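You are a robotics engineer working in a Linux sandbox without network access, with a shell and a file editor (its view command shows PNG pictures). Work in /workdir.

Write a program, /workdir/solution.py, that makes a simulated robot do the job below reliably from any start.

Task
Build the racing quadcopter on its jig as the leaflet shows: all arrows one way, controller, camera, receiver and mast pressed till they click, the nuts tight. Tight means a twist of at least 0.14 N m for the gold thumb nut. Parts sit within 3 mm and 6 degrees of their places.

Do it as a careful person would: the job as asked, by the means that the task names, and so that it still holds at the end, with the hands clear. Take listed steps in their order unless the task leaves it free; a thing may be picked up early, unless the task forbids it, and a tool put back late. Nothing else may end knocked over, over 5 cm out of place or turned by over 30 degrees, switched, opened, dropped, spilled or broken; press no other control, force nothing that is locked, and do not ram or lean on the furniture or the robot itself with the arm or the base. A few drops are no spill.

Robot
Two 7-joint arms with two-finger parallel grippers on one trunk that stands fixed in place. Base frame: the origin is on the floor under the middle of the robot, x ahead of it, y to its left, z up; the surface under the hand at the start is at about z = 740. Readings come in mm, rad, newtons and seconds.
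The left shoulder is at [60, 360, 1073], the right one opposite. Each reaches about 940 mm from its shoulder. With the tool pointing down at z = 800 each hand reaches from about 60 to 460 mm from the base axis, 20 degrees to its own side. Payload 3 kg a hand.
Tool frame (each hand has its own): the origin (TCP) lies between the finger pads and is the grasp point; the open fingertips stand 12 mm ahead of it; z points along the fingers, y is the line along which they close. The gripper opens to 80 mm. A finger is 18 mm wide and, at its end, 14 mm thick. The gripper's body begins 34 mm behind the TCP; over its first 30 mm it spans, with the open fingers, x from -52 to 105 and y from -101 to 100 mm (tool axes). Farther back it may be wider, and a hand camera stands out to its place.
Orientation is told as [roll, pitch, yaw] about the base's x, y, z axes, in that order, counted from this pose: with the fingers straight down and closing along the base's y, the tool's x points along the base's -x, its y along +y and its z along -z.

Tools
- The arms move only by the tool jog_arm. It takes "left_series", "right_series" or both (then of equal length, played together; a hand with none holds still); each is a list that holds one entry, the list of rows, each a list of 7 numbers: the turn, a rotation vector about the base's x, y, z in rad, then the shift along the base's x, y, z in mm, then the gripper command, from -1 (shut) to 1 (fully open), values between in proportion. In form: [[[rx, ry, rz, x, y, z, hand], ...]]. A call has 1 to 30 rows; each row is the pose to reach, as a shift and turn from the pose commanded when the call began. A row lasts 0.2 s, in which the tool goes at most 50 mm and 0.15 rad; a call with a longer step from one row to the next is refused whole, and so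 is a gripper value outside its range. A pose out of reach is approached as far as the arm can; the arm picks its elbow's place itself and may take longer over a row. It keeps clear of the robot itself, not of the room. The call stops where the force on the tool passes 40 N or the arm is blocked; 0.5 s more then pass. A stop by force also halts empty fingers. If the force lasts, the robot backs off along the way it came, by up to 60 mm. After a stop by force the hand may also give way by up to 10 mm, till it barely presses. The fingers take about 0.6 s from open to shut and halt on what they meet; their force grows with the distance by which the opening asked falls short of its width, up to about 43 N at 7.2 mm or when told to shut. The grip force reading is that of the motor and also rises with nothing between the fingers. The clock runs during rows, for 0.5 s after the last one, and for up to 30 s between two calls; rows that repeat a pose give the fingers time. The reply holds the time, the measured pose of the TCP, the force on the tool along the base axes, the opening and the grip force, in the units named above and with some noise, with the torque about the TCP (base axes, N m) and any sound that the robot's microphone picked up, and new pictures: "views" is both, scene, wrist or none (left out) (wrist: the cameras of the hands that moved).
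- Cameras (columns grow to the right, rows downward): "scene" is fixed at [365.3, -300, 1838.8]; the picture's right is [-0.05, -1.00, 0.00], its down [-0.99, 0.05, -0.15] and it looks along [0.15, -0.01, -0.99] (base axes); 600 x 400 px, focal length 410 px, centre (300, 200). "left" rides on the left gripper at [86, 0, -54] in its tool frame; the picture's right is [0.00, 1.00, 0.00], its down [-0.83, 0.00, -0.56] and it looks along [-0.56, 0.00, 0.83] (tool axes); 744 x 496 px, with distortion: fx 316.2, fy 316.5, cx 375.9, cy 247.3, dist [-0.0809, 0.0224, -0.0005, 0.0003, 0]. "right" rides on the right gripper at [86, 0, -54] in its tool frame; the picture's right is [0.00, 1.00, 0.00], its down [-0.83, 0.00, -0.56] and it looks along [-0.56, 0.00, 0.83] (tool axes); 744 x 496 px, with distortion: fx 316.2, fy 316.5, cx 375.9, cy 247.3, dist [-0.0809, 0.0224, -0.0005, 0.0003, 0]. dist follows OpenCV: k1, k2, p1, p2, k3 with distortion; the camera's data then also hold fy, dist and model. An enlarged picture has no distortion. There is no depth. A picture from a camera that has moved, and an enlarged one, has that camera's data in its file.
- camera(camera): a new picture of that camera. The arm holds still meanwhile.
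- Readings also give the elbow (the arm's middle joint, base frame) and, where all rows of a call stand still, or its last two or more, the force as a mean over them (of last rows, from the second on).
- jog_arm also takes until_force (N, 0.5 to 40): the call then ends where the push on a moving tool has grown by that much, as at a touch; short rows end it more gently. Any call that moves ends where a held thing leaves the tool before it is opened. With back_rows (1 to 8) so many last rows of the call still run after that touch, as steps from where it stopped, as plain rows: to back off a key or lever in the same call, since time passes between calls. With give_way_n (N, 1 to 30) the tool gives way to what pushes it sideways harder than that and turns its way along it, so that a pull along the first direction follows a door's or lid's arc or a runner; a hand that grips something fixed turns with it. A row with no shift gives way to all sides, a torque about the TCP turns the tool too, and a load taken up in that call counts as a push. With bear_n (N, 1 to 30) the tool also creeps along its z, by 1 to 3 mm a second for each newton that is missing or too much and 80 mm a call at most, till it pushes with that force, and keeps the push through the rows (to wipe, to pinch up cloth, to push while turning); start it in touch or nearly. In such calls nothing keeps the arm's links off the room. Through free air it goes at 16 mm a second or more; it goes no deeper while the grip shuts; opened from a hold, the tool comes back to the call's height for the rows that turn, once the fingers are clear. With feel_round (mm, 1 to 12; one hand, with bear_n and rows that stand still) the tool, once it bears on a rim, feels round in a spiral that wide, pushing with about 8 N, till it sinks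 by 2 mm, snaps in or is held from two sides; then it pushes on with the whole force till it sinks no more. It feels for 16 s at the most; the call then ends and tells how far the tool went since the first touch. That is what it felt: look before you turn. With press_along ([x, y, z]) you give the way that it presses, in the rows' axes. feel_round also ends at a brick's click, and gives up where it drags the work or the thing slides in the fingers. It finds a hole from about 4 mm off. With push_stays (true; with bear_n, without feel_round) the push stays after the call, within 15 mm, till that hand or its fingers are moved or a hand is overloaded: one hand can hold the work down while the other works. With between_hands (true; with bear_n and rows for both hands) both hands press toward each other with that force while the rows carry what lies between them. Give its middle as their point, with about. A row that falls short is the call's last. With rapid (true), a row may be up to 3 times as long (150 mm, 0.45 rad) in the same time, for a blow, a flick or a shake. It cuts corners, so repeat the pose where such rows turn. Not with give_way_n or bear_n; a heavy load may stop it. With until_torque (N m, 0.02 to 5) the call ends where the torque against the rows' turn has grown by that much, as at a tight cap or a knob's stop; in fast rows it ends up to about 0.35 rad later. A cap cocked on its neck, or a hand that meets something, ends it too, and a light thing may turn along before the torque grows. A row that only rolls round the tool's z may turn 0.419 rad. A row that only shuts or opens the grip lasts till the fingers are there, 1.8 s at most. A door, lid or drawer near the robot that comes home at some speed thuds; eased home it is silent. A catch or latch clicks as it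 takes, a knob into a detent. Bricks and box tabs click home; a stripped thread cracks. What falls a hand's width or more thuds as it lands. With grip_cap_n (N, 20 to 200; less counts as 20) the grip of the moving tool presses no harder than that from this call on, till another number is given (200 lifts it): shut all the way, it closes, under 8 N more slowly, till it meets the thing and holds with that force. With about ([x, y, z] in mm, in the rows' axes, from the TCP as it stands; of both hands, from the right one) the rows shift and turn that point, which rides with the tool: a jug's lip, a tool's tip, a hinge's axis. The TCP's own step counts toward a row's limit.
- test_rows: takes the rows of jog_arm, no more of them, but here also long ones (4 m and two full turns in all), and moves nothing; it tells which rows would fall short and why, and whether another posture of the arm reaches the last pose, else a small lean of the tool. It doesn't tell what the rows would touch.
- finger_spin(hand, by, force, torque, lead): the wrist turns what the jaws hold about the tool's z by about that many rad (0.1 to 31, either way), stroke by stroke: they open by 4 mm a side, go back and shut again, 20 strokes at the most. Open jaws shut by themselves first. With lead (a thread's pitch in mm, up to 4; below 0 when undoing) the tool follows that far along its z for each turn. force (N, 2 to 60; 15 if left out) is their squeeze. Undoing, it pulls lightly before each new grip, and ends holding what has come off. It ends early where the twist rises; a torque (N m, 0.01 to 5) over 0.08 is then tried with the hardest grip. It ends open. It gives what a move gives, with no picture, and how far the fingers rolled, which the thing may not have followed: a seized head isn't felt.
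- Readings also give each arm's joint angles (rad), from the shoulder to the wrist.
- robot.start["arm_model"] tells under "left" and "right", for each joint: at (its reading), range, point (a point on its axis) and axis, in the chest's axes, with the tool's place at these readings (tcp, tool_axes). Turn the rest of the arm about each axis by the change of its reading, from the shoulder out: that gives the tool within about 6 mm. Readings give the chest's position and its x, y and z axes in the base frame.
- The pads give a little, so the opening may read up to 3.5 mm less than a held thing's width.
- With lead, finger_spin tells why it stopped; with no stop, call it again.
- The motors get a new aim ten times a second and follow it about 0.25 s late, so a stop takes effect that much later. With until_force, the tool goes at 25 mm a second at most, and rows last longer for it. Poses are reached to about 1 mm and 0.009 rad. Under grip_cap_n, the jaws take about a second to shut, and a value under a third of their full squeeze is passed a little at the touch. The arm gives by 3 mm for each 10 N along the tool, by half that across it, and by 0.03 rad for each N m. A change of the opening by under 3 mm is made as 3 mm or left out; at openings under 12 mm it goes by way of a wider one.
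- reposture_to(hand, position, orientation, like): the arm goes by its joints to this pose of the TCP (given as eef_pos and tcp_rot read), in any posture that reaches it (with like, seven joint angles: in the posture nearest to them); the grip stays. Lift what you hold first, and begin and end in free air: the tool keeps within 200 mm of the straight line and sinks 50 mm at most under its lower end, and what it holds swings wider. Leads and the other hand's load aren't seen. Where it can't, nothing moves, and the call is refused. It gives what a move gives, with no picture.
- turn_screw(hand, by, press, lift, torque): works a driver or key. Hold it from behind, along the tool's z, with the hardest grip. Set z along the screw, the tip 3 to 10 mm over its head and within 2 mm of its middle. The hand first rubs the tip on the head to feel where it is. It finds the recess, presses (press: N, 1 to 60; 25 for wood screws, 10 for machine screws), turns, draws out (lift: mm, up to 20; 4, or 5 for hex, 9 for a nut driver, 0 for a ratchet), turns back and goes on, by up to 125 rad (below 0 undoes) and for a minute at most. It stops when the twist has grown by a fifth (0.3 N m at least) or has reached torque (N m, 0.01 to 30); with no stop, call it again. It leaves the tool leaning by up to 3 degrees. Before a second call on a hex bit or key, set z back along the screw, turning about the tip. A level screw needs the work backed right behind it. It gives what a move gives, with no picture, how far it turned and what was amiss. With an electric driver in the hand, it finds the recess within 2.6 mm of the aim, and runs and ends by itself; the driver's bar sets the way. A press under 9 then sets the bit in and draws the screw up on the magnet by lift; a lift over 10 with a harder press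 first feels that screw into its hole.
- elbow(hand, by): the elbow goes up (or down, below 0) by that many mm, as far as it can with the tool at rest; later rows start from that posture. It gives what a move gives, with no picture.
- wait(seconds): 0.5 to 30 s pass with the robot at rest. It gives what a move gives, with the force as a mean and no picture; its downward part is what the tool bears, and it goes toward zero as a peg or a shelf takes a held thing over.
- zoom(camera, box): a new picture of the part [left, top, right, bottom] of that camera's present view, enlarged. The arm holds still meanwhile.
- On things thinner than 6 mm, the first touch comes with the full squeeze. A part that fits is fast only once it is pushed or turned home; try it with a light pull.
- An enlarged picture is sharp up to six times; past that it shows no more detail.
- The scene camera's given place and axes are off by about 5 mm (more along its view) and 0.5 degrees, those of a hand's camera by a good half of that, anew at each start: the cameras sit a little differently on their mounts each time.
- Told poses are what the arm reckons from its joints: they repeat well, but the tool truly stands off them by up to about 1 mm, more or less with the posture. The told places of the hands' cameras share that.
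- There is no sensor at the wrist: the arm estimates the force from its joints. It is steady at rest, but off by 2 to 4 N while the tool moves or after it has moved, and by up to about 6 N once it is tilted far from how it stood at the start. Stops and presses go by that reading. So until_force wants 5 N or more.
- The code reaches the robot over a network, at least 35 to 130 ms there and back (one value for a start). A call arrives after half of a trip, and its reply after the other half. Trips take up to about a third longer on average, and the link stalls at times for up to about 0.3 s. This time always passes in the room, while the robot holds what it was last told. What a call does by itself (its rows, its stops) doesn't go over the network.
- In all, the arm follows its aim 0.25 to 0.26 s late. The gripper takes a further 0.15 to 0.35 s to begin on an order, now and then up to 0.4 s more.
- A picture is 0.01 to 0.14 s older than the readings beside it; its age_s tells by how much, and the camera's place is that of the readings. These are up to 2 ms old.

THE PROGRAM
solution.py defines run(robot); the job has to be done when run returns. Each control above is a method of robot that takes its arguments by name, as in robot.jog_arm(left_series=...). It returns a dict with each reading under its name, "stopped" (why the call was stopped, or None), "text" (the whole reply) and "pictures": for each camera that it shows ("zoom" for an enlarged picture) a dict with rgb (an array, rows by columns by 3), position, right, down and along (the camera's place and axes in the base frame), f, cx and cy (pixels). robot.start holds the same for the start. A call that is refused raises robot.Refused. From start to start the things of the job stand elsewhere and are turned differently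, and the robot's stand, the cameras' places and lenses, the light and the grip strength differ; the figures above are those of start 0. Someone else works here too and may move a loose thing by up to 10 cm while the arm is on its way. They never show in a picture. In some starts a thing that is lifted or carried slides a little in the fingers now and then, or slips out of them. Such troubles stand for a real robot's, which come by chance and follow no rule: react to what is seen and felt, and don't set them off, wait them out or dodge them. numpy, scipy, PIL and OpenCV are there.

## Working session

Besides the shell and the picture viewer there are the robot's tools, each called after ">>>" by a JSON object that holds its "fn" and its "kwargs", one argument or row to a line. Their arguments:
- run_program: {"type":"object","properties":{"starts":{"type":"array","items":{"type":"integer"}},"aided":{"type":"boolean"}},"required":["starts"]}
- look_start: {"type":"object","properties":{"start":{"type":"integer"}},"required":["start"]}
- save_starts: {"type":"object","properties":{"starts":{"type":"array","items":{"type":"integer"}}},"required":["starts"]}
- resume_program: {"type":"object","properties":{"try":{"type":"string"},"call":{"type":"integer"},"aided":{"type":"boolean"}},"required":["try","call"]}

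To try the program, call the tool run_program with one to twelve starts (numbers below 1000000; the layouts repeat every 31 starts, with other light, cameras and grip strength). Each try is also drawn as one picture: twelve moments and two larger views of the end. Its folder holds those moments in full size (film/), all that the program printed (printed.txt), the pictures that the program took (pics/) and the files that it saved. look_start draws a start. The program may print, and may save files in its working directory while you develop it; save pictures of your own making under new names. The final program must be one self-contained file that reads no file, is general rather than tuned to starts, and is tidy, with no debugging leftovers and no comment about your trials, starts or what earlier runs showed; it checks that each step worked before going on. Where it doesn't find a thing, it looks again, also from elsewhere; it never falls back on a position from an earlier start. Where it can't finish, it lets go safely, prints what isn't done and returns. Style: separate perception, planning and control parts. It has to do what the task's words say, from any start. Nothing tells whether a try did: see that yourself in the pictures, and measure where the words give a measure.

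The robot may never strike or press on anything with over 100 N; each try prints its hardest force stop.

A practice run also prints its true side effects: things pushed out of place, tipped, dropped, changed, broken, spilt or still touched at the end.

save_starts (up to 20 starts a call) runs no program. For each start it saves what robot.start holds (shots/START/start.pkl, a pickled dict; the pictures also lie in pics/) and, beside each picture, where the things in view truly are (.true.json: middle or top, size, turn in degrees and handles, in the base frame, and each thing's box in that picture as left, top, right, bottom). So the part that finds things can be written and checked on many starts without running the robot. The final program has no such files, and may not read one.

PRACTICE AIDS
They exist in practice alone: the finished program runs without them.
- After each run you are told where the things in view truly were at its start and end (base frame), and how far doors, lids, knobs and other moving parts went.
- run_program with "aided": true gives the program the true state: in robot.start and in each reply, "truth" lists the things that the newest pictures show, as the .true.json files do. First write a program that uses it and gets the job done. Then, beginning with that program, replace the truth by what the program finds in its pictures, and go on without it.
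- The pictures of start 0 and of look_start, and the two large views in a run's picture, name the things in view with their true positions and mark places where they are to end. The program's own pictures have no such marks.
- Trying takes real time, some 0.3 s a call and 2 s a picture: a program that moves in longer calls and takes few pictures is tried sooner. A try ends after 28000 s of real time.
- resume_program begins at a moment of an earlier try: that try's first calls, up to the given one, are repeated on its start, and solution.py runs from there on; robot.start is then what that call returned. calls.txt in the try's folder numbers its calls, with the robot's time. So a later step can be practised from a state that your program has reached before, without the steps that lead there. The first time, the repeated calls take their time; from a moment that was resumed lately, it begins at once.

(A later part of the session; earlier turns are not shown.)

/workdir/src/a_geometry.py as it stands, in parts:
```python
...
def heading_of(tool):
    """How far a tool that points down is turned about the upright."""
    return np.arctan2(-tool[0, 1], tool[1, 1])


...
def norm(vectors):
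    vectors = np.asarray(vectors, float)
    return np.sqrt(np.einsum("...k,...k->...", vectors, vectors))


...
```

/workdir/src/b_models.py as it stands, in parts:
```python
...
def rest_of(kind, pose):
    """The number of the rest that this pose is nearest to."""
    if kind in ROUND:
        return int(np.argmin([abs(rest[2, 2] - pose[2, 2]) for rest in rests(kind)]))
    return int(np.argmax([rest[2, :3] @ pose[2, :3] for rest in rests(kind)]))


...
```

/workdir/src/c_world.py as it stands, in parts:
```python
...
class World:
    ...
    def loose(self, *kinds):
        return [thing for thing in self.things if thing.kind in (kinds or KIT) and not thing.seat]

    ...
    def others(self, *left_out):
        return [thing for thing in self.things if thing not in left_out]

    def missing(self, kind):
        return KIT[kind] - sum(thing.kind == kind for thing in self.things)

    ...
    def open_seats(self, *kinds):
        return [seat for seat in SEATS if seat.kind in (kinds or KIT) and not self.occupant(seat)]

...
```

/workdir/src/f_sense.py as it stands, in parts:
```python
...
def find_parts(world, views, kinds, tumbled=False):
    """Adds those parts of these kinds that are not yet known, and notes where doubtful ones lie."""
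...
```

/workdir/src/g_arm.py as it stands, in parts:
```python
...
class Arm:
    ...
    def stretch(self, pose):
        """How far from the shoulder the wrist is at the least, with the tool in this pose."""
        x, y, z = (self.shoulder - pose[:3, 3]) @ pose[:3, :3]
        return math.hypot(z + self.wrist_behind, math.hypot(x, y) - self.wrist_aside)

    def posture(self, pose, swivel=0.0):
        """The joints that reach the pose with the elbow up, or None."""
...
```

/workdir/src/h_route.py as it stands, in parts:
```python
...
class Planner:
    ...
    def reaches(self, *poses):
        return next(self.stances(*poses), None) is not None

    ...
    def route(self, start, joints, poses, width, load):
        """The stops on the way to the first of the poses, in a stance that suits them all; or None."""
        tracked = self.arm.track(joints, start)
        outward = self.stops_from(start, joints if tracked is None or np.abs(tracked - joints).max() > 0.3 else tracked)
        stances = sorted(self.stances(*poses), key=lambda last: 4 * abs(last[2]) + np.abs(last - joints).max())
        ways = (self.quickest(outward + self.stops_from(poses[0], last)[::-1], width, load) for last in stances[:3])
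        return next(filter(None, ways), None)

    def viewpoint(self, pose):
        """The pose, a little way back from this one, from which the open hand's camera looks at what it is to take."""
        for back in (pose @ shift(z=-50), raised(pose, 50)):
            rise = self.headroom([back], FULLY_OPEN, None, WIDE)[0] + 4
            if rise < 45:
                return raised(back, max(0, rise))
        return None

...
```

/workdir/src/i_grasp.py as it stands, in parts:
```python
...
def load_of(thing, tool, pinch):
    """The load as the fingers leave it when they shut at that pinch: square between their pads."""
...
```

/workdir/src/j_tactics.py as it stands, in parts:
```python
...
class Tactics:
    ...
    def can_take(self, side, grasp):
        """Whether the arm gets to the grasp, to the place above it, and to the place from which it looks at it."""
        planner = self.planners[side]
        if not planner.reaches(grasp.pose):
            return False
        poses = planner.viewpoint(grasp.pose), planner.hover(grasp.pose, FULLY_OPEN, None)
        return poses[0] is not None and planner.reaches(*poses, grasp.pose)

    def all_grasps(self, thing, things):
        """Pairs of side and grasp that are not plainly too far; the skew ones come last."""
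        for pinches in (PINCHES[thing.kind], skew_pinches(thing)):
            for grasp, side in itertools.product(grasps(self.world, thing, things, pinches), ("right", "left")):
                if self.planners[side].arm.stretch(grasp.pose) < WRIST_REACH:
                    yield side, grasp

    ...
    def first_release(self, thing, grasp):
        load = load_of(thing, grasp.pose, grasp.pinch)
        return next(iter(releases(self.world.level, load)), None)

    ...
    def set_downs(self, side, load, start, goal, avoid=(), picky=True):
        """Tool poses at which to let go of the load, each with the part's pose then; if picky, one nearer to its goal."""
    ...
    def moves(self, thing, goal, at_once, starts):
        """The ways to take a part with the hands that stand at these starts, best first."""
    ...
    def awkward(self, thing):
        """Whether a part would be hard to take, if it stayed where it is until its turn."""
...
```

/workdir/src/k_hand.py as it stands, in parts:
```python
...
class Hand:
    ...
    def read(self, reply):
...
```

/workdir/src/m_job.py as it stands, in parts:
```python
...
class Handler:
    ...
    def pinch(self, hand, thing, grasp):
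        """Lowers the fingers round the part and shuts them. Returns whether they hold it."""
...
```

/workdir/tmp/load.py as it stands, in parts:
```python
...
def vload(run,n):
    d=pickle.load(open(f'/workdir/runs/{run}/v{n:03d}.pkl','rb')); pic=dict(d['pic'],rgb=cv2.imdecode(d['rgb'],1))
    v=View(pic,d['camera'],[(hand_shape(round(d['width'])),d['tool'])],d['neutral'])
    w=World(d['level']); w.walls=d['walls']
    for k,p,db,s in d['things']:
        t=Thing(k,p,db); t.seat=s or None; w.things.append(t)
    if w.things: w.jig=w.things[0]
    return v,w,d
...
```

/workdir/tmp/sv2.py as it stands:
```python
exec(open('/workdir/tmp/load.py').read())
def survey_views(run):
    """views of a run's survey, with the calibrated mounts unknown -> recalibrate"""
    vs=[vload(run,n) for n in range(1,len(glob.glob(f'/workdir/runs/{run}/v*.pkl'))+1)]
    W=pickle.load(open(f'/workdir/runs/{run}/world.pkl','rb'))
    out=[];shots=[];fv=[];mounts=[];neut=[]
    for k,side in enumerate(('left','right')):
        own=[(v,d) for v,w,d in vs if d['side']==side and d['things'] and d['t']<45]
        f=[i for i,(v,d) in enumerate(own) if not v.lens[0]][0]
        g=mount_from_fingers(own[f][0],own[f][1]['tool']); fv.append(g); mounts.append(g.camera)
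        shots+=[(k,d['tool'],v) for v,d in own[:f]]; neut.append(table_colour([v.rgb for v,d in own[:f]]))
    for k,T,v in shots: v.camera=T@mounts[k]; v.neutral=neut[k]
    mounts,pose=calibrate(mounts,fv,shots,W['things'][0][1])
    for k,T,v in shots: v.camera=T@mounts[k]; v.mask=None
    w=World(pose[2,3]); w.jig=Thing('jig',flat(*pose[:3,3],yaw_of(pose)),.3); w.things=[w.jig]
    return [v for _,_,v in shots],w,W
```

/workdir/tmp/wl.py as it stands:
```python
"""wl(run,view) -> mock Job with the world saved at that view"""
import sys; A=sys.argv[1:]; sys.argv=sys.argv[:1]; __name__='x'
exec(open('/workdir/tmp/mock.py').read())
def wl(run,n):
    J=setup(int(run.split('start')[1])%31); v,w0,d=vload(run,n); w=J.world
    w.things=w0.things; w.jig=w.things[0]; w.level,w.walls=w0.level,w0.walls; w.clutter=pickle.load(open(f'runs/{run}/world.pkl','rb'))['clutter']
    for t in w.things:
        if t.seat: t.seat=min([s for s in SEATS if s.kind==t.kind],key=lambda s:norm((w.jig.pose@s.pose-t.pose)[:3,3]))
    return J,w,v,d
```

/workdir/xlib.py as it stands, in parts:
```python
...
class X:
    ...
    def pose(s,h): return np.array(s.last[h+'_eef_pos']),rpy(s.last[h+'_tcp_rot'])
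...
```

```bash
cd /workdir; cat src/e_detect.py
```

```text
# =====================================================================================
# Perception, part 2: finding things by their colours and edges
# =====================================================================================

HUES = {"red": (-20, 10, 0.45, 2), "orange": (11, 28, 0.36, 2), "wood": (27, 43, 0.26, 0.6),
        "yellow": (32, 62, 0.58, 2), "green": (105, 170, 0.3, 2), "blue": (200, 245, 0.4, 2),
        "purple": (250, 325, 0.2, 2)}  # the range of hue and of saturation, where the table counts as neutral
COLOURS = list(HUES) + ["black", "white", "grey"]
QUARTER_TURNS = [turn(z=k * np.pi / 2) for k in (1, 2, 3)]
TWINS = {  # the turns, in a thing's own frame, after which its outline is much the same
    "jig": [turn(z=np.pi)], "camera": [shift(z=24) @ turn(x=np.pi)],
    **dict.fromkeys(("bottom plate", "deck plate", "top plate"), [shift(5) @ turn(z=np.pi)]),
    **dict.fromkeys(("power board", "controller", "receiver"), QUARTER_TURNS)}
USUAL_RESTS = {"camera": 3, "standoff": 2}  # how many of their rests these parts are often found in; the others stand upright
Guess = namedtuple("Guess", "score pose view pattern")
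Found = namedtuple("Found", "kind pose score")


def ramp(values, low, high):
    return np.clip((values - low) / (high - low), 0, 1)


def table_colour(pictures):
    """The colour that the table has for one camera: the commonest of the pale, even ones."""
    pixels = np.vstack([cv2.resize(rgb, None, fx=0.125, fy=0.125, interpolation=cv2.INTER_AREA)[:42].reshape(-1, 3)
                        for rgb in pictures]).astype(float) + 1
    tints = np.log(pixels[:, [0, 2]] / pixels[:, [1]])
    pale = (norm(tints) < 0.4) & (pixels[:, 1] > 0.5 * np.median(pixels[:, 1]))
    pixels, tints = pixels[pale], tints[pale]
    trials = tints[::max(1, len(tints) // 200)]
    support = (norm(tints[None] - trials[:, None]) < 0.03).sum(1) * np.exp(3 * (trials[:, 1] - trials[:, 0]))
    return np.median(pixels[norm(tints - trials[support.argmax()]) < 0.04], axis=0)


def colour_maps(view):
    """For each of the colours, how well each pixel agrees with it, from 0 to 255."""
    if "colours" not in view.cache:
        balanced = cv2.GaussianBlur(view.rgb.astype(np.float32), (0, 0), 0.6) / view.neutral.astype(np.float32)
        hue, saturation, value = cv2.split(cv2.cvtColor(balanced, cv2.COLOR_RGB2HSV))
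        hue = np.where(hue > 335, hue - 360, hue)
        small, pale = (cv2.resize(a, None, fx=0.125, fy=0.125, interpolation=cv2.INTER_AREA) for a in (value, saturation))
        light = np.ones_like(small)
        for blur in (9, 5):
            table = ((pale < 0.13) & (small > 0.6 * light) & (small < 1.3 * light)).astype(np.float32)
            total, count = (cv2.GaussianBlur(a, (0, 0), blur) for a in (small * table, table))
            light = (total + 0.05 * light) / (count + 0.05)
        value = value / cv2.resize(light, value.shape[::-1])
        tinted = ramp(value * saturation, 0.08, 0.2)
        saturation = saturation + 0.5 * ramp(value, 1.5, 1.9) * ramp(hue, 40, 45) * ramp(saturation, 0.2, 0.3)  # gleams
        maps = [ramp(hue, low - 3, low + 2) * ramp(hue, high + 3, high - 2) * ramp(saturation, least - 0.08, least + 0.06)
                * ramp(saturation, most + 0.06, most - 0.06) * tinted for low, high, least, most in HUES.values()]
        neutral = ramp(saturation, 0.26, 0.16)
        black, white = ramp(value, 0.68, 0.5) * ramp(value * saturation, 0.42, 0.28), ramp(value, 1.12, 1.35) * neutral
        maps += [black, white, neutral * (1 - black) * (1 - white)]
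        view.cache["colours"] = (255 * np.array(maps)).astype(np.uint8)
    return view.cache["colours"]


class Pattern:
    """Points of a thing that lies in one of its rests, with the colours that should and should not show there."""

    def __init__(self, kind, rest):
        self.kind, self.shape, self.rest = kind, SHAPES[kind], rest
        pitch = max(0.5, self.shape.radius / 150)
        first, top, owner, foot = self.shape.relief(rest, pitch)
        names = np.array([COLOURS.index(colour) if colour else -2 for colour in self.shape.colours] + [-1])
        labels = names[owner].astype(np.int32)
        for colour, mark in self.shape.marks if rest[2, 2] > 0.9 else []:
            corners = np.round(apply(rest, mark)[:, 1::-1] / pitch - first[::-1]).astype(np.int32)
            cv2.fillPoly(labels, [corners], COLOURS.index(colour) if colour else -2)
        random = np.random.default_rng(0)
        areas = {label: (labels == label).sum() * pitch ** 2 for label in np.unique(labels) if label >= 0}
        self.main = max(areas, key=areas.get)
        self.area = areas[self.main]
        groups = []
        for label, area in areas.items():
            depth = distance_transform_edt(labels == label) * pitch
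            least = min(max(1.5, pitch), 0.55 * depth.max())
            cells = random.permutation(np.argwhere(depth >= least))[:16]
            if label == self.main:
                inside = distance_transform_edt(owner >= 0) * pitch
                cells = np.vstack([cells, random.permutation(np.argwhere((depth >= least) & (inside < least + 2.5)))[:26]])
            high, low = top[tuple(cells.T)], foot[tuple(cells.T)]
            sunk = random.random(len(cells)) * (high - low) * (len(areas) == 1)
            groups.append((np.c_[(cells + first) * pitch, high - sunk], label, True, area ** 0.3))
        if COLOURS[self.main] != "grey":
            padded = np.pad(owner < 0, 16, constant_values=True)
            gap, nearest = distance_transform_edt(padded, return_indices=True)
            cells = random.permutation(np.argwhere(np.abs(gap * pitch - max(4.5, 3 * pitch)) < pitch))[:36]
            beside = tuple(nearest[:, cells[:, 0], cells[:, 1]] - 16)
            groups.append((np.c_[(cells - 16 + first) * pitch, (top[beside] + foot[beside]) / 2], self.main, False,
                           self.area ** 0.3))
        self.points = apply(inverse(rest), np.vstack([group[0] for group in groups]))
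        member = np.repeat(np.arange(len(groups)), [len(group[0]) for group in groups])
        self.colours, self.wanted, powers = (np.array([group[k] for group in groups]) for k in (1, 2, 3))
        self.colours, self.wanted, self.powers = self.colours[member], self.wanted[member], powers / powers.sum()
        self.groups = (member[:, None] == np.arange(len(groups))).astype(np.float32)
        keys = [COLOURS.index(name) for name in ("orange", "black") if "plate" in kind]
        self.keys = {key: areas[key] for key in keys if key in areas} or {self.main: self.area}

    def scores(self, poses, views):
        """How well the colours agree with the pictures, for each of many poses."""
        points = placed(poses, self.points)
        total, count = np.zeros((2,) + points.shape[:2], np.float32)
        for view in views:
            rows, columns, shown = view.cells(points)
            total += colour_maps(view)[self.colours, rows, columns] * shown
            count += shown
        agree = np.where(self.wanted, total / 255, count - total / 255)
        doubt = 0.08 * self.groups.sum(0)
        shares = (agree @ self.groups + 0.3 * doubt) / (count @ self.groups + doubt)
        return np.exp(np.log(0.05 + 0.95 * shares) @ self.powers)

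    def guesses(self, view, level, random, within):
        """For each patch of a key colour in the picture, the pose on that level that suits it best."""
        guesses = []
        for key, area in self.keys.items():
            patches = ((colour_maps(view)[key] > 110) & view.unhidden()).astype(np.uint8)
            count, labels, stats, middles = cv2.connectedComponentsWithStats(patches)
            anchors = apply(self.rest, self.points[(self.colours == key) & self.wanted])
            for index in range(1, count):
                left, top, width, height, size = stats[index]
                place = view.on_level(middles[index], level)[0] if size > 5 else None
                size = size / view.scale(place) ** 2 / area if size > 5 and within(place) else 0
                if not 0.12 < size < 25:
                    continue
                pixels = np.argwhere(labels[top:top + height, left:left + width] == index)[:, ::-1] + [left, top]
                trials = int((120 + 14 * min(self.shape.radius, 130)) * np.clip(size, 0.7, 3))
                anchor = anchors[random.integers(len(anchors), size=trials)]
                spins = Rotation.from_rotvec(random.uniform(-np.pi, np.pi, (trials, 1)) * UP)
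                poses = np.tile(np.eye(4), (trials, 1, 1))
                poses[:, :3, :3] = spins.as_matrix()
                poses[:, :3, 3] = view.on_level(pixels[random.integers(len(pixels), size=trials)],
                                                level + anchor[:, 2]) - spins.apply(anchor)
                poses = poses @ self.rest
                scores = self.scores(poses, [view])
                for _ in range(1 + (size > 1.5) + (size > 3)):
                    best = scores.argmax()
                    guesses.append(Guess(scores[best], poses[best], view, self))
                    scores = scores * (norm((poses - poses[best])[:, :3] @ np.r_[self.shape.middle, 1]) > self.shape.radius)
        return guesses


@functools.cache
def patterns(kind):
    return [Pattern(kind, rest) for rest in rests(kind)]


def climb(pattern, pose, views, spreads, random, rounds=6, trials=130):
    """Improves a rough pose by rounds of random steps; spreads holds typical steps. None if the colours are wrong."""
    shape, best = pattern.shape, 0.0
    for number in range(rounds):
        steps = random.standard_normal((trials, len(spreads))) @ spreads
        steps[0] = 0
        poses = stepped(shape, pose, steps)
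        scores = pattern.scores(poses, views)
        if number == 2:
            if best < 0.45:
                return None
            edge_scores = edge_scorer(shape, pose, views, 110)
        if number >= 2:
            scores = scores * (0.25 + edge_scores(poses, 2.5 if number < rounds - 2 else 1.3))
        order = np.argsort(-scores)[:trials // 8]
        pose, best = poses[order[0]], scores[order[0]]
        spreads = np.vstack([(steps[order] - steps[order].mean(0)) / np.sqrt(len(order)) * 0.9, 0.45 * spreads])
    return pose


def judge(pattern, pose, views):
    """From 0 to 1, how well colours and edges together bear out that the thing lies there."""
    edges = edge_scorer(pattern.shape, pose, views, 220)(pose[None], 0.5)[0]
    return float(pattern.scores(pose[None], views)[0] * np.sqrt(edges))


def best_views(shape, pose, views, most=4):
    """The views that show the thing largest."""
    middle = apply(pose, shape.middle)
    points = apply(pose, shape.points[::max(1, len(shape.points) // 30)])
    merits = np.array([view.sees(points).mean() ** 2 * view.scale(middle) / norm(view.eye - middle) for view in views])
    return [views[k] for k in np.argsort(-merits)[:most] if merits[k] > 0.1 * merits.max()]


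def arrow_match(shape, pose, views):
    """From 0 to 1, how well the pictures agree with the thing's arrow near where this pose puts it; None if none shows it."""
    mark = shape.marks[0][1]
    middle, length = (mark.min(0) + mark.max(0)) / 2, np.ptp(mark[:, 0])
    points = middle + grid((0.7 * length, length / 12), (0.5 * length, length / 12), 0, 0, 0, 0)[:, :3]
    inside = np.array([cv2.pointPolygonTest(mark[:, :2].astype(np.float32), point[:2], False) > 0 for point in points])
    points = apply(pose, points + grid((4, 1), (1, 1), 0, 0, 0, 0)[:, None, :3])
    expected, matches = unit(inside - inside.mean()), []
    for view in views:
        rows, columns, shown = view.cells(points)
        tones = view.tones(0.8)[rows, columns]
        if shown.mean() > 0.9:
            tones = (tones - tones[shown].mean(0)) * shown[..., None]
            matches.append(norm(expected @ tones) / (norm(tones.reshape(len(tones), -1)) + 0.2))
    return np.mean(matches, axis=0).max() if matches else None


def right_way_round(pattern, pose, views, spreads, reaches):
    """Of this pose and those that the thing's outline can hardly tell from it, the right one."""
    shape = pattern.shape
    twins = [pose @ twin for twin in TWINS.get(pattern.kind, [])]
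    if twins and shape.marks and shape.marks[0][0] and pose[2, 2] > 0.5:
        best = int(np.argmax([arrow_match(shape, pose, views) or 0.7] + [arrow_match(shape, twin, views) or 0.35 for twin in twins]))
        return refine(shape, twins[best - 1], views, spreads, (3,) + reaches, 200).pose if best else pose
    twins = [refine(shape, twin, views, spreads, reaches, 200).pose for twin in twins if abs(twin - pose)[2, 2] < 0.5]
    return max([pose] + twins, key=lambda candidate: judge(pattern, candidate, views)) if twins else pose


def pin_down(pattern, pose, source, views, random, tilts):
    """From a guess in one view to the best fit in all of them.

    There is one attempt for each of the tilts, which tells how far the thing may lean; with 0 it keeps its height too.
    """
    shape, best = pattern.shape, Found(pattern.kind, pose, 0.0)
    views, ray = best_views(shape, pose, views), source.eye - apply(pose, shape.middle)
    wide, reaches = 1.5 + shape.radius / 25, (2.5, 1.5, 1)
    for tilt in tilts:
        if not views or (best.score > 0.7 and shape.radius < 50):
            break
        spreads = np.diag([wide, wide, 0, tilt, tilt, 0.04 + 2.5 / shape.radius])
        spreads[2, :3] = bool(tilt) * 7 * ray / ray[2]
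        rough = climb(pattern, moved(pose, 0.8 * spreads[2]), views, spreads, random, rounds=9 if tilt else 6)
        if rough is None:
            continue
        bounds = [2, 2, 2, tilt, tilt, 0.1] if tilt else [2, 2, 0.3, 0.002, 0.002, 0.1]
        fit = right_way_round(pattern, refine(shape, rough, views, bounds, reaches, 200).pose, views, bounds, reaches)
        score = judge(pattern, fit, views)
        if score > best.score + 0.015 and lowest(shape, fit) > lowest(shape, pose) - 5 - 2 * tilt * shape.radius:
            best = Found(pattern.kind, fit, score)
    return best


def overlap(kind, pose, other_kind, other_pose):
    """Whether two things in these poses would take up much of the same room."""
    pair = sorted([(SHAPES[kind], pose), (SHAPES[other_kind], other_pose)], key=lambda entry: entry[0].radius)
    (small, small_pose), (large, large_pose) = pair
    if norm(apply(small_pose, small.middle) - apply(large_pose, large.middle)) > small.radius + large.radius:
        return False
    if kind == other_kind and norm((apply(pose, small.middle) - apply(other_pose, small.middle))[:2]) < 8:
        return True
    back = inverse(large_pose) @ small_pose
    if other_kind in KIT and small.radius > 0.7 * large.radius and norm(apply(back, small.middle) - large.middle) < min(small.radius * 0.6, 16):
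        return True
    gaps = large.gaps(apply(back, small.points[::max(1, len(small.points) // 60)]))
    near = np.mean(gaps < (2 if kind in KIT and other_kind in KIT else -1.5))
    return near > (0.3 if small.radius > 0.6 * large.radius else 0.6)


def distinct(entries, known):
    """The best of the finds that clash neither with each other nor with a known thing, best first."""
    chosen = []
    for entry in sorted(entries, key=lambda entry: -entry.score):
        if not any(overlap(entry.kind, entry.pose, other.kind, other.pose) for other in chosen + known):
            chosen.append(entry)
    return chosen


def floating(world, kind, poses):
    """For each pose, whether the part would hang in the air."""
    return world.rise(placed(poses, part_points(kind)[::3]), WIDE, world.things) < -8


def lifted(world, guess, views):
    """A guess from one view, moved along the line of sight to the height at which all the views agree best."""
    shape, ray = guess.pattern.shape, guess.view.eye - apply(guess.pose, guess.pattern.shape.middle)
    heights = world.level - lowest(shape, guess.pose) + np.arange(0, 80, 3)
    poses = stepped(shape, guess.pose, np.outer(heights, np.r_[ray / ray[2], 0, 0, 0]))
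    scores = guess.pattern.scores(poses, views) * ~floating(world, guess.pattern.kind, poses)
    return guess._replace(score=scores.max(), pose=poses[scores.argmax()])


def first_guesses(world, lying, views, tumbled):
    """Rough poses in which the colours suggest one of these patterns, best first."""
    regions = [(world.level, world.in_work_area)]
    regions += [(world.level + 45, lambda place: norm((place - world.jig.middle)[:2]) < 150)] * tumbled
    guesses = [guess for pattern, view, (level, within) in itertools.product(lying, views, regions)
               for guess in pattern.guesses(view, level, world.random, within) if guess.score > 0.4]
    guesses = [lifted(world, guess, views) if tumbled else guess for guess in guesses]
    return sorted(guesses, key=lambda guess: -guess.score)


def find(world, lying, views, tumbled):
    """Finds of one kind's patterns that are none of the known things. A part that has tumbled may lie aslant and high up."""
    kind = lying[0].kind
    shape, count, found, tried = SHAPES[kind], world.missing(kind), [], []
    tilts = (0, 0.12 if shape.radius > 50 else 0.03) + (0.3,) * tumbled
    for score, pose, view, pattern in first_guesses(world, lying, views, tumbled):
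        middle = apply(pose, shape.middle)
        repeats = sum(other is pattern and norm(middle - place) < 8 + shape.radius / 3 for other, place in tried)
        sure = [entry for entry in found if entry.score > 0.6]
        if len(tried) > (2 if tumbled else 8) + 6 * count or (len(sure) >= count and score < 0.7):
            break
        if (repeats >= 1 + (not any(overlap(kind, pose, kind, entry.pose) for entry in sure)) or not world.in_work_area(middle)
                or any(overlap(kind, pose, thing.kind, thing.pose) for thing in world.things if thing.kind in KIT)):
            continue
        tried.append((pattern, middle))
        entry = pin_down(pattern, pose, view, views, world.random, tilts)
        middle = apply(entry.pose, shape.middle)
        fixtures = [thing for thing in world.things if thing.kind not in KIT]
        sunk = world.heights(middle[None], 0, fixtures)[0] - lowest(shape, entry.pose)
        if 3 < sunk < 25 and shape.radius < 45 and not tumbled:
            ray = view.eye - middle
            entry = pin_down(pattern, shift(*ray * sunk / ray[2]) @ entry.pose, view, views, world.random, tilts)
        unusual = patterns(kind).index(pattern) >= USUAL_RESTS.get(kind, 1)
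        if lowest(shape, entry.pose) > world.level - 5 and not (tumbled and floating(world, kind, entry.pose[None])[0]):
            found.append(entry._replace(score=entry.score - 0.08 * unusual))
    return found


def find_wooden(kind, views, level, centre, known=()):
    """A wooden fixture within some 500 mm of the centre: its outline is laid over a plan of where wood shows."""
    shape, pattern, pitch = SHAPES[kind], patterns(kind)[0], 4.0
    places = np.stack(np.mgrid[-450:450:pitch, -600:600:pitch], -1) + centre[:2]
    total, count = np.zeros((2,) + places.shape[:2], np.float32)
    for view in views:
        rows, columns, shown = view.cells(np.dstack([places, np.full(places.shape[:2], level + 6)]))
        total += shown * colour_maps(view)[pattern.main, rows, columns] / 255
        count += shown
    plan = (2 * total - count) / np.maximum(count, 1)
    for thing in known:
        plan[thing.heights(places, 0) > 0] = -0.5
    half = int(shape.radius / pitch) + 5
    first, _, owner, _ = shape.relief(shift(half * pitch, half * pitch), pitch)
    wood, body = np.zeros((2, 2 * half + 1, 2 * half + 1), np.float32)
    for layer, cells in ((wood, np.array(shape.colours + [None])[owner] == "wood"), (body, owner >= 0)):
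        layer[tuple((np.argwhere(cells) + first).T)] = 1
    ring = cv2.dilate(body, np.ones((7, 7), np.uint8)) - wood
    stencil, peaks = 0.6 * wood / wood.sum() - 0.4 * ring / ring.sum(), []
    for yaw in np.arange(0, 180, 2.0):
        turned = cv2.warpAffine(stencil, cv2.getRotationMatrix2D((half, half), yaw, 1), stencil.shape)
        match = cv2.filter2D(plan, -1, turned, borderType=cv2.BORDER_CONSTANT)
        peaks.append((match.max(), *places[np.unravel_index(match.argmax(), match.shape)], yaw * DEG))
    _, x, y, yaw = max(peaks)
    pose, bounds = flat(x, y, level, yaw), [2, 2, 0.3, 0.002, 0.002, 0.02]
    views = best_views(shape, pose, views)
    if not views:
        return Found(kind, pose, 0.0)
    pose = best_step(shape, pose, views, grid((8, 2), (8, 2), 0, 0, 0, (0.05, 0.0125)), 1.5)[0]
    pose = right_way_round(pattern, refine(shape, pose, views, bounds, (3, 2, 1.5), 300).pose, views, bounds, (2, 1.5))
    return Found(kind, pose, max(peaks)[0])


def slid_home(entry, views, way, extent):
    """A long thing that shows only in part, slid along that way of its own until its ends fit too."""
    pattern = patterns(entry.kind)[0]
    steps = np.outer(np.arange(-extent, extent, 1.5), np.r_[entry.pose[:3, :3] @ way, 0, 0, 0])
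    poses = stepped(pattern.shape, entry.pose, steps)
    corners = pattern.shape.solids[0].corners
    side = corners[corners @ way == (corners @ way).max()]
    spots = np.random.default_rng(0).dirichlet(np.ones(len(side)), 40) @ side * [1, 1, 0.4]
    spots = np.vstack([spots, spots - 2 * np.outer(spots @ way, way)])
    outward, scores = np.sign(spots @ way)[:, None] * way * 3.5, np.zeros(len(poses))
    for view in views:
        (rows, columns, shown), (far_rows, far_columns, far_shown) = (
            view.cells(placed(poses, spots + sign * outward)) for sign in (-1, 1))
        colour = colour_maps(view)[pattern.main]
        scores += (shown * far_shown * (colour[rows, columns] / 255 - colour[far_rows, far_columns] / 255)).sum(1)
    scores = np.maximum(scores, 1) * pattern.scores(poses, views) ** 2
    pose = refine(pattern.shape, poses[scores.argmax()], views, [2, 2, 0.3, 0.002, 0.002, 0.02], (3, 2, 1.5), 300).pose
    return Found(entry.kind, pose, judge(pattern, pose, views))


def find_leaflets(views, jig):
    """The leaflets, which stand behind the jig and face the robot."""
    pattern, random, found = patterns("leaflet")[0], np.random.default_rng(0), []
    behind = flat(*jig[:3, 3] + [220, 200, 0], wrap(2 * yaw_of(jig) + np.pi) / 2)
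    poses = stepped(pattern.shape, behind, grid((100, 7), (800, 9), 0, 0, 0, (0.05, 0.05)))
    scores = np.concatenate([pattern.scores(part, views) for part in np.array_split(poses, 20)])
    for _ in range(2):
        best = pin_down(pattern, poses[scores.argmax()], views[0], views, random, [0])
        found.append(max(best, slid_home(best, views, np.array(ACROSS), 260), key=lambda entry: entry.score))
        scores = scores * (np.abs(poses[:, 1, 3] - found[-1].pose[1, 3]) > 420)
    return [entry for entry in found if entry.score > 0.4]


def find_table_edge(views, jig, heading):
    """The long straight edge of the table that lies that way from the jig: (outward direction, distance, score)."""
    best = (None, None, 0.0)
    for angle in heading + np.arange(-0.08, 0.081, 0.008):
        out, along = np.array([np.cos(angle), np.sin(angle), 0]), np.array([-np.sin(angle), np.cos(angle), 0])
        offsets = np.arange(200, 720, 2.0)
        points = jig[:3, 3] + offsets[:, None, None] * out + np.arange(-500, 500, 20.0)[:, None] * along
        total, count = np.zeros((2, len(offsets)))
        for view in views:
            rows, columns, shown = view.cells(points)
            way = np.gradient(view.project(points[::16]), axis=1).repeat(16, 0)[:len(offsets)]
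            direction = np.round(np.arctan2(-way[..., 0], way[..., 1]) * 8 / np.pi).astype(int) % 8
            total += (view.edge_maps(1)[direction, rows, columns] * shown).sum(1) / 255
            count += shown.sum(1)
        scores = total / (count + 12)
        if scores.max() > best[2]:
            nearest = np.argmax(scores > 0.7 * scores.max())  # the edge's underside shows as a second line beyond it
            best = out, offsets[nearest + scores[nearest:nearest + 3].argmax()] + out @ jig[:3, 3], scores.max()
    return best


def foreign_pixels(view, things):
    """Where the picture shows neither bare table nor one of the things."""
    edgy = cv2.dilate(view.edge_maps(1).max(0), np.ones((3, 3), np.uint8)) > 150
    odd = cv2.morphologyEx(((colour_maps(view)[COLOURS.index("grey")] < 128) | edgy).astype(np.uint8),
                           cv2.MORPH_CLOSE, np.ones((7, 7), np.uint8))
    known = cv2.dilate(view.covered([(thing.shape, thing.pose) for thing in things]), np.ones((17, 17), np.uint8))
    return (odd > 0) & (known == 0)


def clutter_heights(views, things, places, level):
    """How high above the table something unknown may reach over each place; not a number where no view shows it."""
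    foreign = [foreign_pixels(view, things) for view in views]
    heights, standing = np.zeros(len(places)), np.ones(len(places), bool)
    for low, high in itertools.pairwise((0, 10, 20, 35, 50, 70, 100)):
        seen, free = np.zeros((2, len(places)), bool)
        for view, pixels in zip(views, foreign):
            rows, columns, shown = view.cells(at_height(places, level + low))
            seen |= shown
            free |= shown & ~pixels[rows, columns]
        heights[~seen & (low == 0)] = np.nan
        standing &= seen & ~free
        heights[standing] = high
    return heights
```

```bash
cd /workdir; cat src/f_sense.py; cat > tmp/d4.py <<'E'
"""d4.py RUN kind views..: find again in these views, then tell about the grasps"""
exec(open('/workdir/tmp/wl.py').read())
run,kind,ns=A[0],A[1],[int(x) for x in A[2:]]
J,w,v,d=wl(run,ns[-1]); T=J.tactics; views=[vload(run,n)[0] for n in ns]
before=list(w.things)
if w.missing(kind): find_parts(w,views,[kind],tumbled=True)
new=[t for t in w.things if t not in before] or sorted(w.loose(kind),key=lambda t:norm(t.middle-w.jig.middle))
print('truth',[(t['name'],np.round(t['centre']),t.get('tilt')) for t in (d.get('truth') or []) if NAMES.get(t['name'])==kind])
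th=new[0]; print(th.kind,th.middle,'up',th.pose[2,:3],'rest',rest_of(kind,th.pose),'doubt',th.doubt,'awkward',T.awkward(th))
goal=w.open_seats(kind)[0]; gs=list(T.all_grasps(th,w.others(th))); print(len(gs),'grasps')
k=0
for side,g in gs:
    p=T.planners[side]
    if not p.reaches(g.pose): continue
    vp=p.viewpoint(g.pose); rel=T.first_release(th,g); k+=1
    if k>8: break
    ld=load_of(th,g.pose,g.pinch)
    print(side,np.round(g.pinch.point),g.pinch.skew,round(np.arcsin(g.pose[2,0])/DEG),round(heading_of(g.pose)/DEG),round(p.arm.stretch(g.pose)),'vp',vp is not None and p.reaches(vp),'take',T.can_take(side,g),'rel',rel and rel.turns,
      'set',bool(rel) and any(T.set_downs(side,ld,g.pose,goal)),'route', vp is not None and bool(p.route(PARKS[side],p.arm.posture(PARKS[side]),[vp,g.pose],80,None)))
print('moves',len(list(itertools.islice(T.moves(th,goal,True,PARKS),3))))
E
export OMP_NUM_THREADS=1; (python3 tmp/d4.py 027_start112 "orange arm" 31 32 33; python3 tmp/d4.py 027_start114 "white arm" 45 46 47;  python3 tmp/d4.py 027_start115 "power board" 65 66 67) > tmp/a.txt 2>&1 & (python3 tmp/d4.py 027_start117 "receiver" 79 80 81; python3 tmp/d4.py 027_start120 standoff 92 93 94) > tmp/b.txt 2>&1; wait; cat tmp/a.txt tmp/b.txt | cut -c1-250
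```

```text
# =====================================================================================
# Perception, part 3: keeping the world up to date from pictures
# =====================================================================================

SURE = 0.53  # the score from which a thing counts as seen
WALL_GAP = 19.0  # between the table and the walls
FINGERS = Shape([(None, solid) for solid in finger_solids(FULLY_OPEN)])
SEARCH_ORDER = ("bottom plate", "top plate", "deck plate", "orange arm", "white arm", "mast", "power board",
                "controller", "receiver", "camera", "standoff", "nut")


def mount_from_fingers(view, tool):
    """A picture of the open fingers in the tool's frame, its camera set to where it truly sits."""
    view = view.within(tool)
    view.hiders, view.mask = [], None
    steps = grid((7, 0.5), (7, 0.5), (9, 1.5), 0, 0, 0)
    steps[:, :3] = steps[:, :3] @ view.camera[:3, :3].T
    rough = best_step(FINGERS, np.eye(4), [view], steps, 0.3)[0]
    fit = refine(FINGERS, rough, [view], [2, 2, 2, 0.001, 0.001, 0.001], (1, 0.6, 0.4))
    view.camera = inverse(fit.pose) @ view.camera
    return view


def calibrate(mounts, finger_views, shots, jig):
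    """Refines the cameras' mounts and the jig's pose together. A shot is (number of its mount, tool pose, view)."""
    def mount(k, numbers):
        return mounts[k] @ motion(numbers[6 * k + 6:6 * k + 12])

    sights = [(FINGERS, view, lambda numbers, k=k: inverse(mount(k, numbers))) for k, view in enumerate(finger_views)]
    sights += [(SHAPES["jig"], view, lambda numbers, k=k, tool=tool: inverse(tool @ mount(k, numbers)) @ moved(jig, numbers))
               for k, tool, view in shots]
    spreads = np.r_[3, 3, 1, 0.001, 0.001, 0.02, np.tile([1, 1, 1, 0.006, 0.006, 0.006], len(mounts))]
    numbers = align(sights, spreads, (4, 2.5, 1.5, 1, 0.6, 0.4), 400)[0]
    return [mount(k, numbers) for k in range(len(mounts))], moved(jig, numbers)


def hidden_by(views, things):
    return [view.behind([thing.body for thing in things]) for view in views]


def find_furniture(world, views):
    """Adds the leaflets and the walls behind the table's edges."""
    world.things += [Thing("leaflet", entry.pose, 2 + 30 * (entry.score < 0.55)) for entry in find_leaflets(views, world.jig.pose)]
    views = hidden_by(views, world.things[1:])
    for heading in (-np.pi / 2, 0):
        out, distance, score = find_table_edge(views, world.jig.pose, heading)
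        if score > 0.3:
            world.walls.append((out, distance + WALL_GAP))


def find_holders(world, views):
    """Adds the rack and the peg strip, which stand beside the jig."""
    views = hidden_by(views, [thing for thing in world.things if thing is not world.jig])
    for kind in ("rack", "peg strip"):
        fixtures = [thing for thing in world.things if thing.kind in ("jig", "rack")]
        entry = find_wooden(kind, views, world.level, world.jig.middle - [0, 110, 0], fixtures)
        log("found", kind, entry.pose[:2, 3].round(), round(yaw_of(entry.pose) / DEG), round(entry.score, 2))  #dev
        if entry.score > 0.25:
            world.things.append(Thing(kind, entry.pose, 2.0))


def find_parts(world, views, kinds, tumbled=False):
    """Adds those parts of these kinds that are not yet known, and notes where doubtful ones lie."""
    views = hidden_by(views, [thing for thing in world.things if thing.kind == "leaflet" or "plate" in thing.kind and not thing.seat])
    for kind in kinds:
        for _ in range(2):
            count = world.missing(kind)
            entries = distinct(find(world, patterns(kind)[:USUAL_RESTS.get(kind, 1)], views, False), world.things) if count else []
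            if tumbled and sum(entry.score > 0.72 for entry in entries) < count:
                entries = distinct(sum((find(world, [pattern], views, True) for pattern in patterns(kind)), entries), world.things)
            for entry in entries[:count]:
                log("found", kind, apply(entry.pose, SHAPES[kind].middle).round(), round(entry.score, 2), round(tilt_of(entry.pose) / DEG))  #dev
                if entry.score > SURE:
                    world.things.append(Thing(kind, entry.pose, 2.0))
                    views = hidden_by(views, world.things[-1:]) if "plate" in kind else views
                elif entry.score > 0.3:
                    world.hints.append(entry)


def find_everything(world, views):
    find_furniture(world, views)
    find_parts(world, views, SEARCH_ORDER[:3])
    find_holders(world, views)
    find_parts(world, views, SEARCH_ORDER[3:])
    find_clutter(world, views)


def find_clutter(world, views):
    pitch, first = 5.0, np.array([30, -180])
    places = (np.stack(np.mgrid[:200, :340], -1) + first) * pitch
    views = hidden_by(views, [thing for thing in world.things if thing.kind == "leaflet"])
    heights = clutter_heights(views, world.things, places.reshape(-1, 2), world.level).reshape(places.shape[:2])
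    heights = cv2.morphologyEx(np.nan_to_num(heights, nan=5).astype(np.float32), cv2.MORPH_OPEN, np.ones((2, 2), np.uint8))
    world.clutter = first - 1, np.pad(cv2.dilate(heights, np.ones((3, 3), np.uint8)), 1), pitch


def laid_flat(kind, pose, level, eye):
    """The nearest pose in which the thing rests on that level, moved along the line of sight."""
    shape, rest = SHAPES[kind], rests(kind)[rest_of(kind, pose)]
    up = rest[2, :3]
    if kind in ROUND and abs(up[2]) < 0.9:
        up = np.r_[unit(pose[2, :2]) * norm(up[:2]), up[2]]
    axis, middle = np.cross(pose[:3, :3] @ up, UP), apply(pose, shape.middle)
    pose = shift(*middle) @ turn(*unit(axis) * np.arcsin(min(norm(axis), 1))) @ shift(*-middle) @ pose
    ray = middle - eye
    return shift(*ray * (level - lowest(shape, pose)) / ray[2]) @ pose


def close_fit(world, thing, view):
    """A loose part's pose in a close picture, flat on what lies under it if that fits, and its score."""
    kind, shape, pose = thing.kind, thing.shape, thing.pose
    spins = 0 if kind in ROUND and pose[2, 2] > 0.9 else (0.11, max(0.02, 1.2 / shape.radius))
    rough = best_step(shape, pose, [view], grid((6, 1.2), (6, 1.2), 0, 0, 0, spins), 0.7)[0]
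    fits = [refine(shape, start, [view], [3, 3, 2.5, 0.1, 0.1, 0.1], reaches, 300)
            for start, reaches in ((rough, (1.5, 1, 0.6, 0.4, 0.3)), (pose, (5, 3, 2, 1.2, 0.7, 0.4, 0.3)))]
    best = max(fits, key=lambda fit: fit.score)
    under = world.heights(apply(best.pose, part_points(kind))[:, :2], 0, [
        other for other in world.others(thing) if other.low[2] < lowest(shape, best.pose) + 1
        and other.kind != "leaflet" and (other.kind not in KIT or thing.lies_on(other))])
    flats = [refine(shape, laid_flat(kind, best.pose, level, view.eye), [view], [2, 2, 0.15, 0.001, 0.001, 0.1],
                    (1.5, 0.8, 0.4, 0.3), 300) for level in {world.level, *np.percentile(under, (30, 80), method="nearest")}]
    flat_fit = max(flats, key=lambda fit: fit.score)
    log("  close", kind, round(best.score, 2), round(flat_fit.score, 2), round(tilt_of(best.pose) / DEG, 1))  #dev
    best = flat_fit if flat_fit.score > 0.88 * best.score else best
    pattern = patterns(kind)[rest_of(kind, best.pose)]
    pose = right_way_round(pattern, best.pose, [view], [1, 1, 0.3, 0.01, 0.01, 0.05], (1, 0.6, 0.3))
    colours = pattern.scores(pose[None], [view])[0]
    log("  colours", round(colours, 2))  #dev
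    return pose, best.score * min(1.0, colours / 0.5) ** 0.5


def held_fit(view, tool, load):
    """The load with its pose in the fingers as the picture shows it, and a score. It may have slid."""
    shape, view = load.thing.shape, view.within(tool)
    thin = 0.03 if "plate" in load.thing.kind else 0.006
    best = refine(shape, load.hold, [view], [1.0, 0.3, 0.25, thin, 0.012, 0.008], (1.5, 0.8, 0.4, 0.25, 0.2))
    slides = grid((12, 1), 0, (8, 1), 0, (0.36, max(0.03, 1 / shape.radius)), 0)
    roughs = [best_step(shape, load.hold, [view], slides, 0.5)]
    if load.pinch.axis is None and load.thing.kind not in ROUND:  # it may also have spun about the pin that is held
        pin_at, slides = shift(*load.pinch.point), grid((3, 1.5), (1.5, 1.5), (4.5, 1.5), 0, (0.15, 0.03), 0)
        roughs += [best_step(shape, load.hold @ pin_at @ turn(z=spin) @ inverse(pin_at), [view], slides, 0.5)
                   for spin in np.arange(-36, 37, 2) * DEG]
    rough = max(roughs, key=lambda entry: entry[1])[0]
    slid = refine(shape, rough, [view], [2, 0.5, 2, 0.03, 0.06, 0.02], (1.5, 1, 0.6, 0.4, 0.25, 0.2))
    log("  held", load.thing.kind, round(best.score, 2), step_between(load.hold, best.pose) * [1, 1, 1, 57, 57, 57], round(slid.score, 2), step_between(load.hold, slid.pose) * [1, 1, 1, 57, 57, 57])  #dev
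    best = slid if slid.score > best.score + 0.07 else best
    return load._replace(hold=best.pose), best.score


@functools.lru_cache(maxsize=2)
def build_shape(filled):
    """The jig with parts on the seats of these numbers, as one shape."""
    members = [(SHAPES["jig"], np.eye(4))] + [(SHAPES[SEATS[k].kind], SEATS[k].pose) for k in filled]
    return Shape([(None, apply(pose, solid.corners)) for shape, pose in members for solid in shape.solids],
                 [(None, apply(pose, mark)) for shape, pose in members for _, mark in shape.marks])


def build_fit(world, view):
    """The jig's pose as this picture shows the jig and what is built on it."""
    shape = build_shape(tuple(k for k, seat in enumerate(SEATS) if world.occupant(seat)))
    rough = best_step(shape, world.jig.pose, [view], grid((3.5, 0.5), (3.5, 0.5), 0, 0, 0, 0), 0.25, 2500)[0]
    fit = refine(shape, rough, [view], [1, 1, 0.25, 0.001, 0.001, 0.005], (0.8, 0.5, 0.3, 0.25), 2500)
    log("  build", round(fit.score, 2), step_between(world.jig.pose, fit.pose) * [1, 1, 1, 57, 57, 57])  #dev
    return fit


def is_seated(world, seat, view):
    """Whether the picture shows a part on this seat, the right way round."""
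    shape = SHAPES[seat.kind]
    home = build_fit(world, view.behind([(shape, world.jig.pose @ seat.pose)])).pose @ seat.pose
    bounds, reaches = [1.5, 1.5, 0.7, 0.02, 0.02, 0.04], (1.2, 0.7, 0.4, 0.3)
    fit = refine(shape, home, [view], bounds, (2,) + reaches)
    off = step_between(home, right_way_round(patterns(seat.kind)[0], fit.pose, [view], bounds, reaches))
    log("  seated?", seat.kind, round(fit.score, 2), off * [1, 1, 1, 57, 57, 57])  #dev
    arrow_seen = shape.marks[0][0] is None or (arrow_match(shape, fit.pose, [view]) or 0) > 0.5
    return arrow_seen and fit.score > 0.45 and norm(off[:3]) < 2.5 and norm(off[3:5 if seat.kind in ROUND else 6]) < 5 * DEG


def missed_in(views, thing, world):
    """Whether the pictures show the place of a part well, and show that it is not there."""
    tall = [other for other in world.others(thing, world.jig) if other.high[2] > thing.high[2] and other.shape.radius > 50]
    views = best_views(thing.shape, thing.pose, hidden_by(views, tall), 3)
    points = apply(thing.pose, thing.shape.points)
    if not views or max(view.sees(points).mean() for view in views) < 0.8:
        return False
    poses = stepped(thing.shape, thing.pose, grid((3, 1.5), (3, 1.5), 0, 0, 0, 0))
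    return patterns(thing.kind)[rest_of(thing.kind, thing.pose)].scores(poses, views).max() < 0.55
truth [('orange motor arm', array([ 680., -287.,  761.]), 103), ('orange motor arm', array([ 468., -281.,  757.]), 0)]
orange arm [ 677.64 -284.17  762.22] up [ 0.05 -0.96 -0.26] rest 1 doubt 2.0 awkward True
0 grasps
moves 0
truth [('white motor arm', array([ 704., -148.,  778.]), 0), ('white motor arm', array([ 566., -167.,  754.]), 95)]
white arm [ 566.46 -166.52  751.14] up [ 0.07  0.99 -0.08] rest 2 doubt 2.0 awkward False
6 grasps
right [96  0 17] False 28 -114 385 vp True take True rel 1 set True route True
right [96  0 17] False -26 66 387 vp True take True rel 1 set True route True
right [96  0 17] False 55 66 603 vp True take True rel 0 set True route True
left [96  0 17] False 55 66 579 vp True take True rel 0 set True route True
moves 3
truth [('blue power board', array([ 668., -377.,  750.]), 0)]
power board [ 668.07 -376.96  750.12] up [0. 0. 1.] rest 0 doubt 2.0 awkward True
0 grasps
moves 0
truth [('green tail receiver', array([ 742., -266.,  754.]), 179)]
receiver [ 742.6  -266.54  753.93] up [ 0. -0.  1.] rest 0 doubt 2.0 awkward True
0 grasps
moves 0
truth [('purple standoff', array([ 629., -210.,  784.]), 0), ('purple standoff', array([ 673., -210.,  784.]), 0), ('purple standoff', array([556., -84., 761.]), 0), ('purple standoff', array([ 672., -130.,  784.]), 0)]
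standoff [555.21 -84.09 763.92] up [0.   0.05 1.  ] rest 0 doubt 2.0 awkward False
6 grasps
right [ 0  0 24] False -26 -109 559 vp True take True rel 0 set True route True
left [ 0  0 24] False -26 -109 559 vp True take True rel 0 set True route True
right [ 0  0 24] False -15 -109 526 vp True take True rel 0 set True route True
left [ 0  0 24] False -15 -109 567 vp True take True rel 0 set True route True
right [ 0  0 24] False 15 71 526 vp True take True rel 0 set True route True
left [ 0  0 24] False 15 71 567 vp True take True rel 0 set True route True
moves 3
```

```bash
cd /workdir; export OMP_NUM_THREADS=1; cat tmp/ev.py | cut -c1-260; cat tmp/mock.py | cut -c1-240; python3 tmp/wmap.py 9 11
```

```text
"""score the detector on saved surveys: python3 tmp/ev.py [-v] [-s] layouts"""
exec(open('/workdir/tmp/sv2.py').read())
def run_of(n):
    return [r.split('/')[-1] for r in sorted(glob.glob('/workdir/runs/0[1-9]*_start*')) if int(r.split('start')[1])%31==n and os.path.exists(r+'/world.pkl') and int(r.split('/')[-1][:3])>15][int(os.environ.get('K',0))]
def truth_of(n,W):
    out=[]
    lists=[W.get('truth') or []]+[next(v for v in json.load(open(f)).values() if isinstance(v,list) and v and isinstance(v[0],dict)) for f in glob.glob(f'/workdir/shots/{n}/pics/*.true.json')]
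    for t in sum(lists,[]):
        if t['name'] in NAMES and 'centre' in t and not any(o['name']==t['name'] and norm(np.subtract(o['centre'],t['centre']))<8 for o in out): out.append(t)
    return out
def compare(w,truth):
    notes=[]; used=set()
    for t in truth:
        k=NAMES[t['name']]; c=[x for x in w.loose(k) if x not in used]
        x=min(c,key=lambda x:norm(x.middle-t['centre']),default=None)
        if x is None or norm(x.middle-t['centre'])>25: notes.append(f"MISS {k} {t['centre']} tilt{t['tilt']}"); continue
        used.add(x); d=norm(x.middle-t['centre']); dt=abs(tilt_of(x.pose)/DEG-t['tilt']); dy=abs(wrap(yaw_of(x.pose)-t['yaw']*DEG))/DEG if k not in ROUND else 0
        if k=='standoff': dt=min(dt,abs(180-dt))
        if d>7 or dt>8 or dy>10: notes.append(f"OFF {k} {t['centre']} d{d:.0f} tilt{dt:.0f} yaw{dy:.0f}")
    for x in w.loose():
        if x not in used and x.kind!='nut': notes.append(f'EXTRA {x.kind} {x.middle.round()}')
    if w.missing('nut'): notes.append(f"nuts-{w.missing('nut')}")
    notes+=[f'no {k}' for k in ('rack','peg strip') if not any(x.kind==k for x in w.things)]
    return notes
if __name__=='__main__':
  if '-v' in sys.argv: log=print
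  for n in [int(a) for a in sys.argv[1:] if a[0]!='-']:
    try: run_of(n)
    except IndexError: continue
    vs,w,W=survey_views(run_of(n)); t0=time.time(); find_everything(w,vs)
    print(n,f'{time.time()-t0:.0f}s',compare(w,truth_of(n,W)),[(h.kind,round(h.score,2)) for h in w.hints if w.missing(h.kind)],flush=True)
"""kinematic stand-in for the robot: python3 tmp/mock.py [-v] layouts"""
exec(open('/workdir/tmp/load.py').read())
V='-v' in sys.argv
class L:
    t=0; notes=[]
    def __call__(s,*a):
        if a[0]=='take' and (a[3]!='direct' or abs(a[7])>8): s.notes.append(f"{a[1].replace(' ','')[:7]}:{a[2][0]}{dict(direct='',skew='~',relay='>')[a[3]]}"+(f"{a[7]}" if abs(a[7])>8 else '')+(f"!{a[9]}" if a[9]>688 else ''))
        if a[0]=='stroke': s.notes.append(f'HOE({a[1]},{norm(a[3]):.0f},{a[4]},{a[5]})')
        if V and a[0] in('take','set down','stroke','blocked','tidy'): print(*a,flush=True)
    def say(s,*a): print('   !',*a,flush=True)
    def __getattr__(s,k): return lambda *a:None
log=L(); LIMIT=99; SPINS=6; OFFSET=(0,0)
def jog(h,steps,**o):
    p0=h.pose; h.stopped=None
    for st in steps:
        q=h.arm.track(h.joints,moved(p0,np.array(st)))
        if q is None or h.arm.slack(q)<-0.9: print('   ! IK fail',h.side,moved(p0,np.array(st))[:3,3]); break
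        h.joints=q; h.pose=moved(p0,np.array(st))
    log.t+=.2*len(steps)+.6; h.width=h.opening if h.opening else h.expect
def use(h,tool,**a):
    h.stopped='torque asked for'
    if tool=='reposture_to':
        q=np.array(a['like']); log.t+=.9+1.31*np.abs(q-h.joints).max(); h.joints=q; h.pose=h.arm.forward(q)[0]; h.stopped=None
        if V and abs(q[2])>.1: print('   swivel',q[2])
Hand.jog=jog; Hand.use=use
_p=Handler.pinch
def pinch(s,h,t,g): h.expect=g.pinch.width-1.5; return _p(s,h,t,g)
Handler.pinch=pinch
def inspect(s,h,t):
    t.put(t.pose,.4)
    for o in s.world.loose():
        if o.doubt>1 and norm(o.middle-t.middle)<45: o.put(o.pose,.8)
    return True
Scout.inspect=inspect; Scout.measure_load=lambda s,h,v=None:True; Scout.finds_seated=lambda *a:True; Scout.take_stock=lambda *a:None
Handler.press_home=lambda *a:True
def search(s,kind,near=None): raise Unfinished('search '+kind)
Scout.search=search
def again(s,t,near):
    if not s.look_at(near): print('   ! no view',near)
    t.put(t.pose,2)
Scout.find_again=again
class FV:
    def behind(s,b): return s
Hand.look=lambda h,a=None:FV(); build_fit=lambda w,v:Fit(w.jig.pose,1,0)
def setup(n):
    global J
    class R: start=pickle.load(open(f'shots/{n}/start.pkl','rb'))
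    J=Job(R); d=pickle.load(open(f'worlds/{n}.pkl','rb')); w=J.world
    w.things=[Thing(*t) for t in d['things']]; w.jig=w.things[0]; w.level,w.walls,w.clutter=d['level'],d['walls'],d['clutter']
    for h in J.rig.hands.values(): h.pose=PARKS[h.side]; h.joints=h.arm.posture(h.pose)
    J.rig.working=None
    return J
if __name__=='__main__':
  for n in [int(a) for a in sys.argv[1:] if a[0]!='-']:
    setup(n); t0=time.time(); log.t=0; log.notes=[]; print('==',n,flush=True)
    try:
        for seat in SEATS: J.fill(seat)
        J.withdraw()
    except Unfinished as e: print('   FAILED',e,20-len(J.world.open_seats()))
    print('  ',' '.join(log.notes),f'sim {log.t:.0f} cpu {time.time()-t0:.0f}',flush=True)
```

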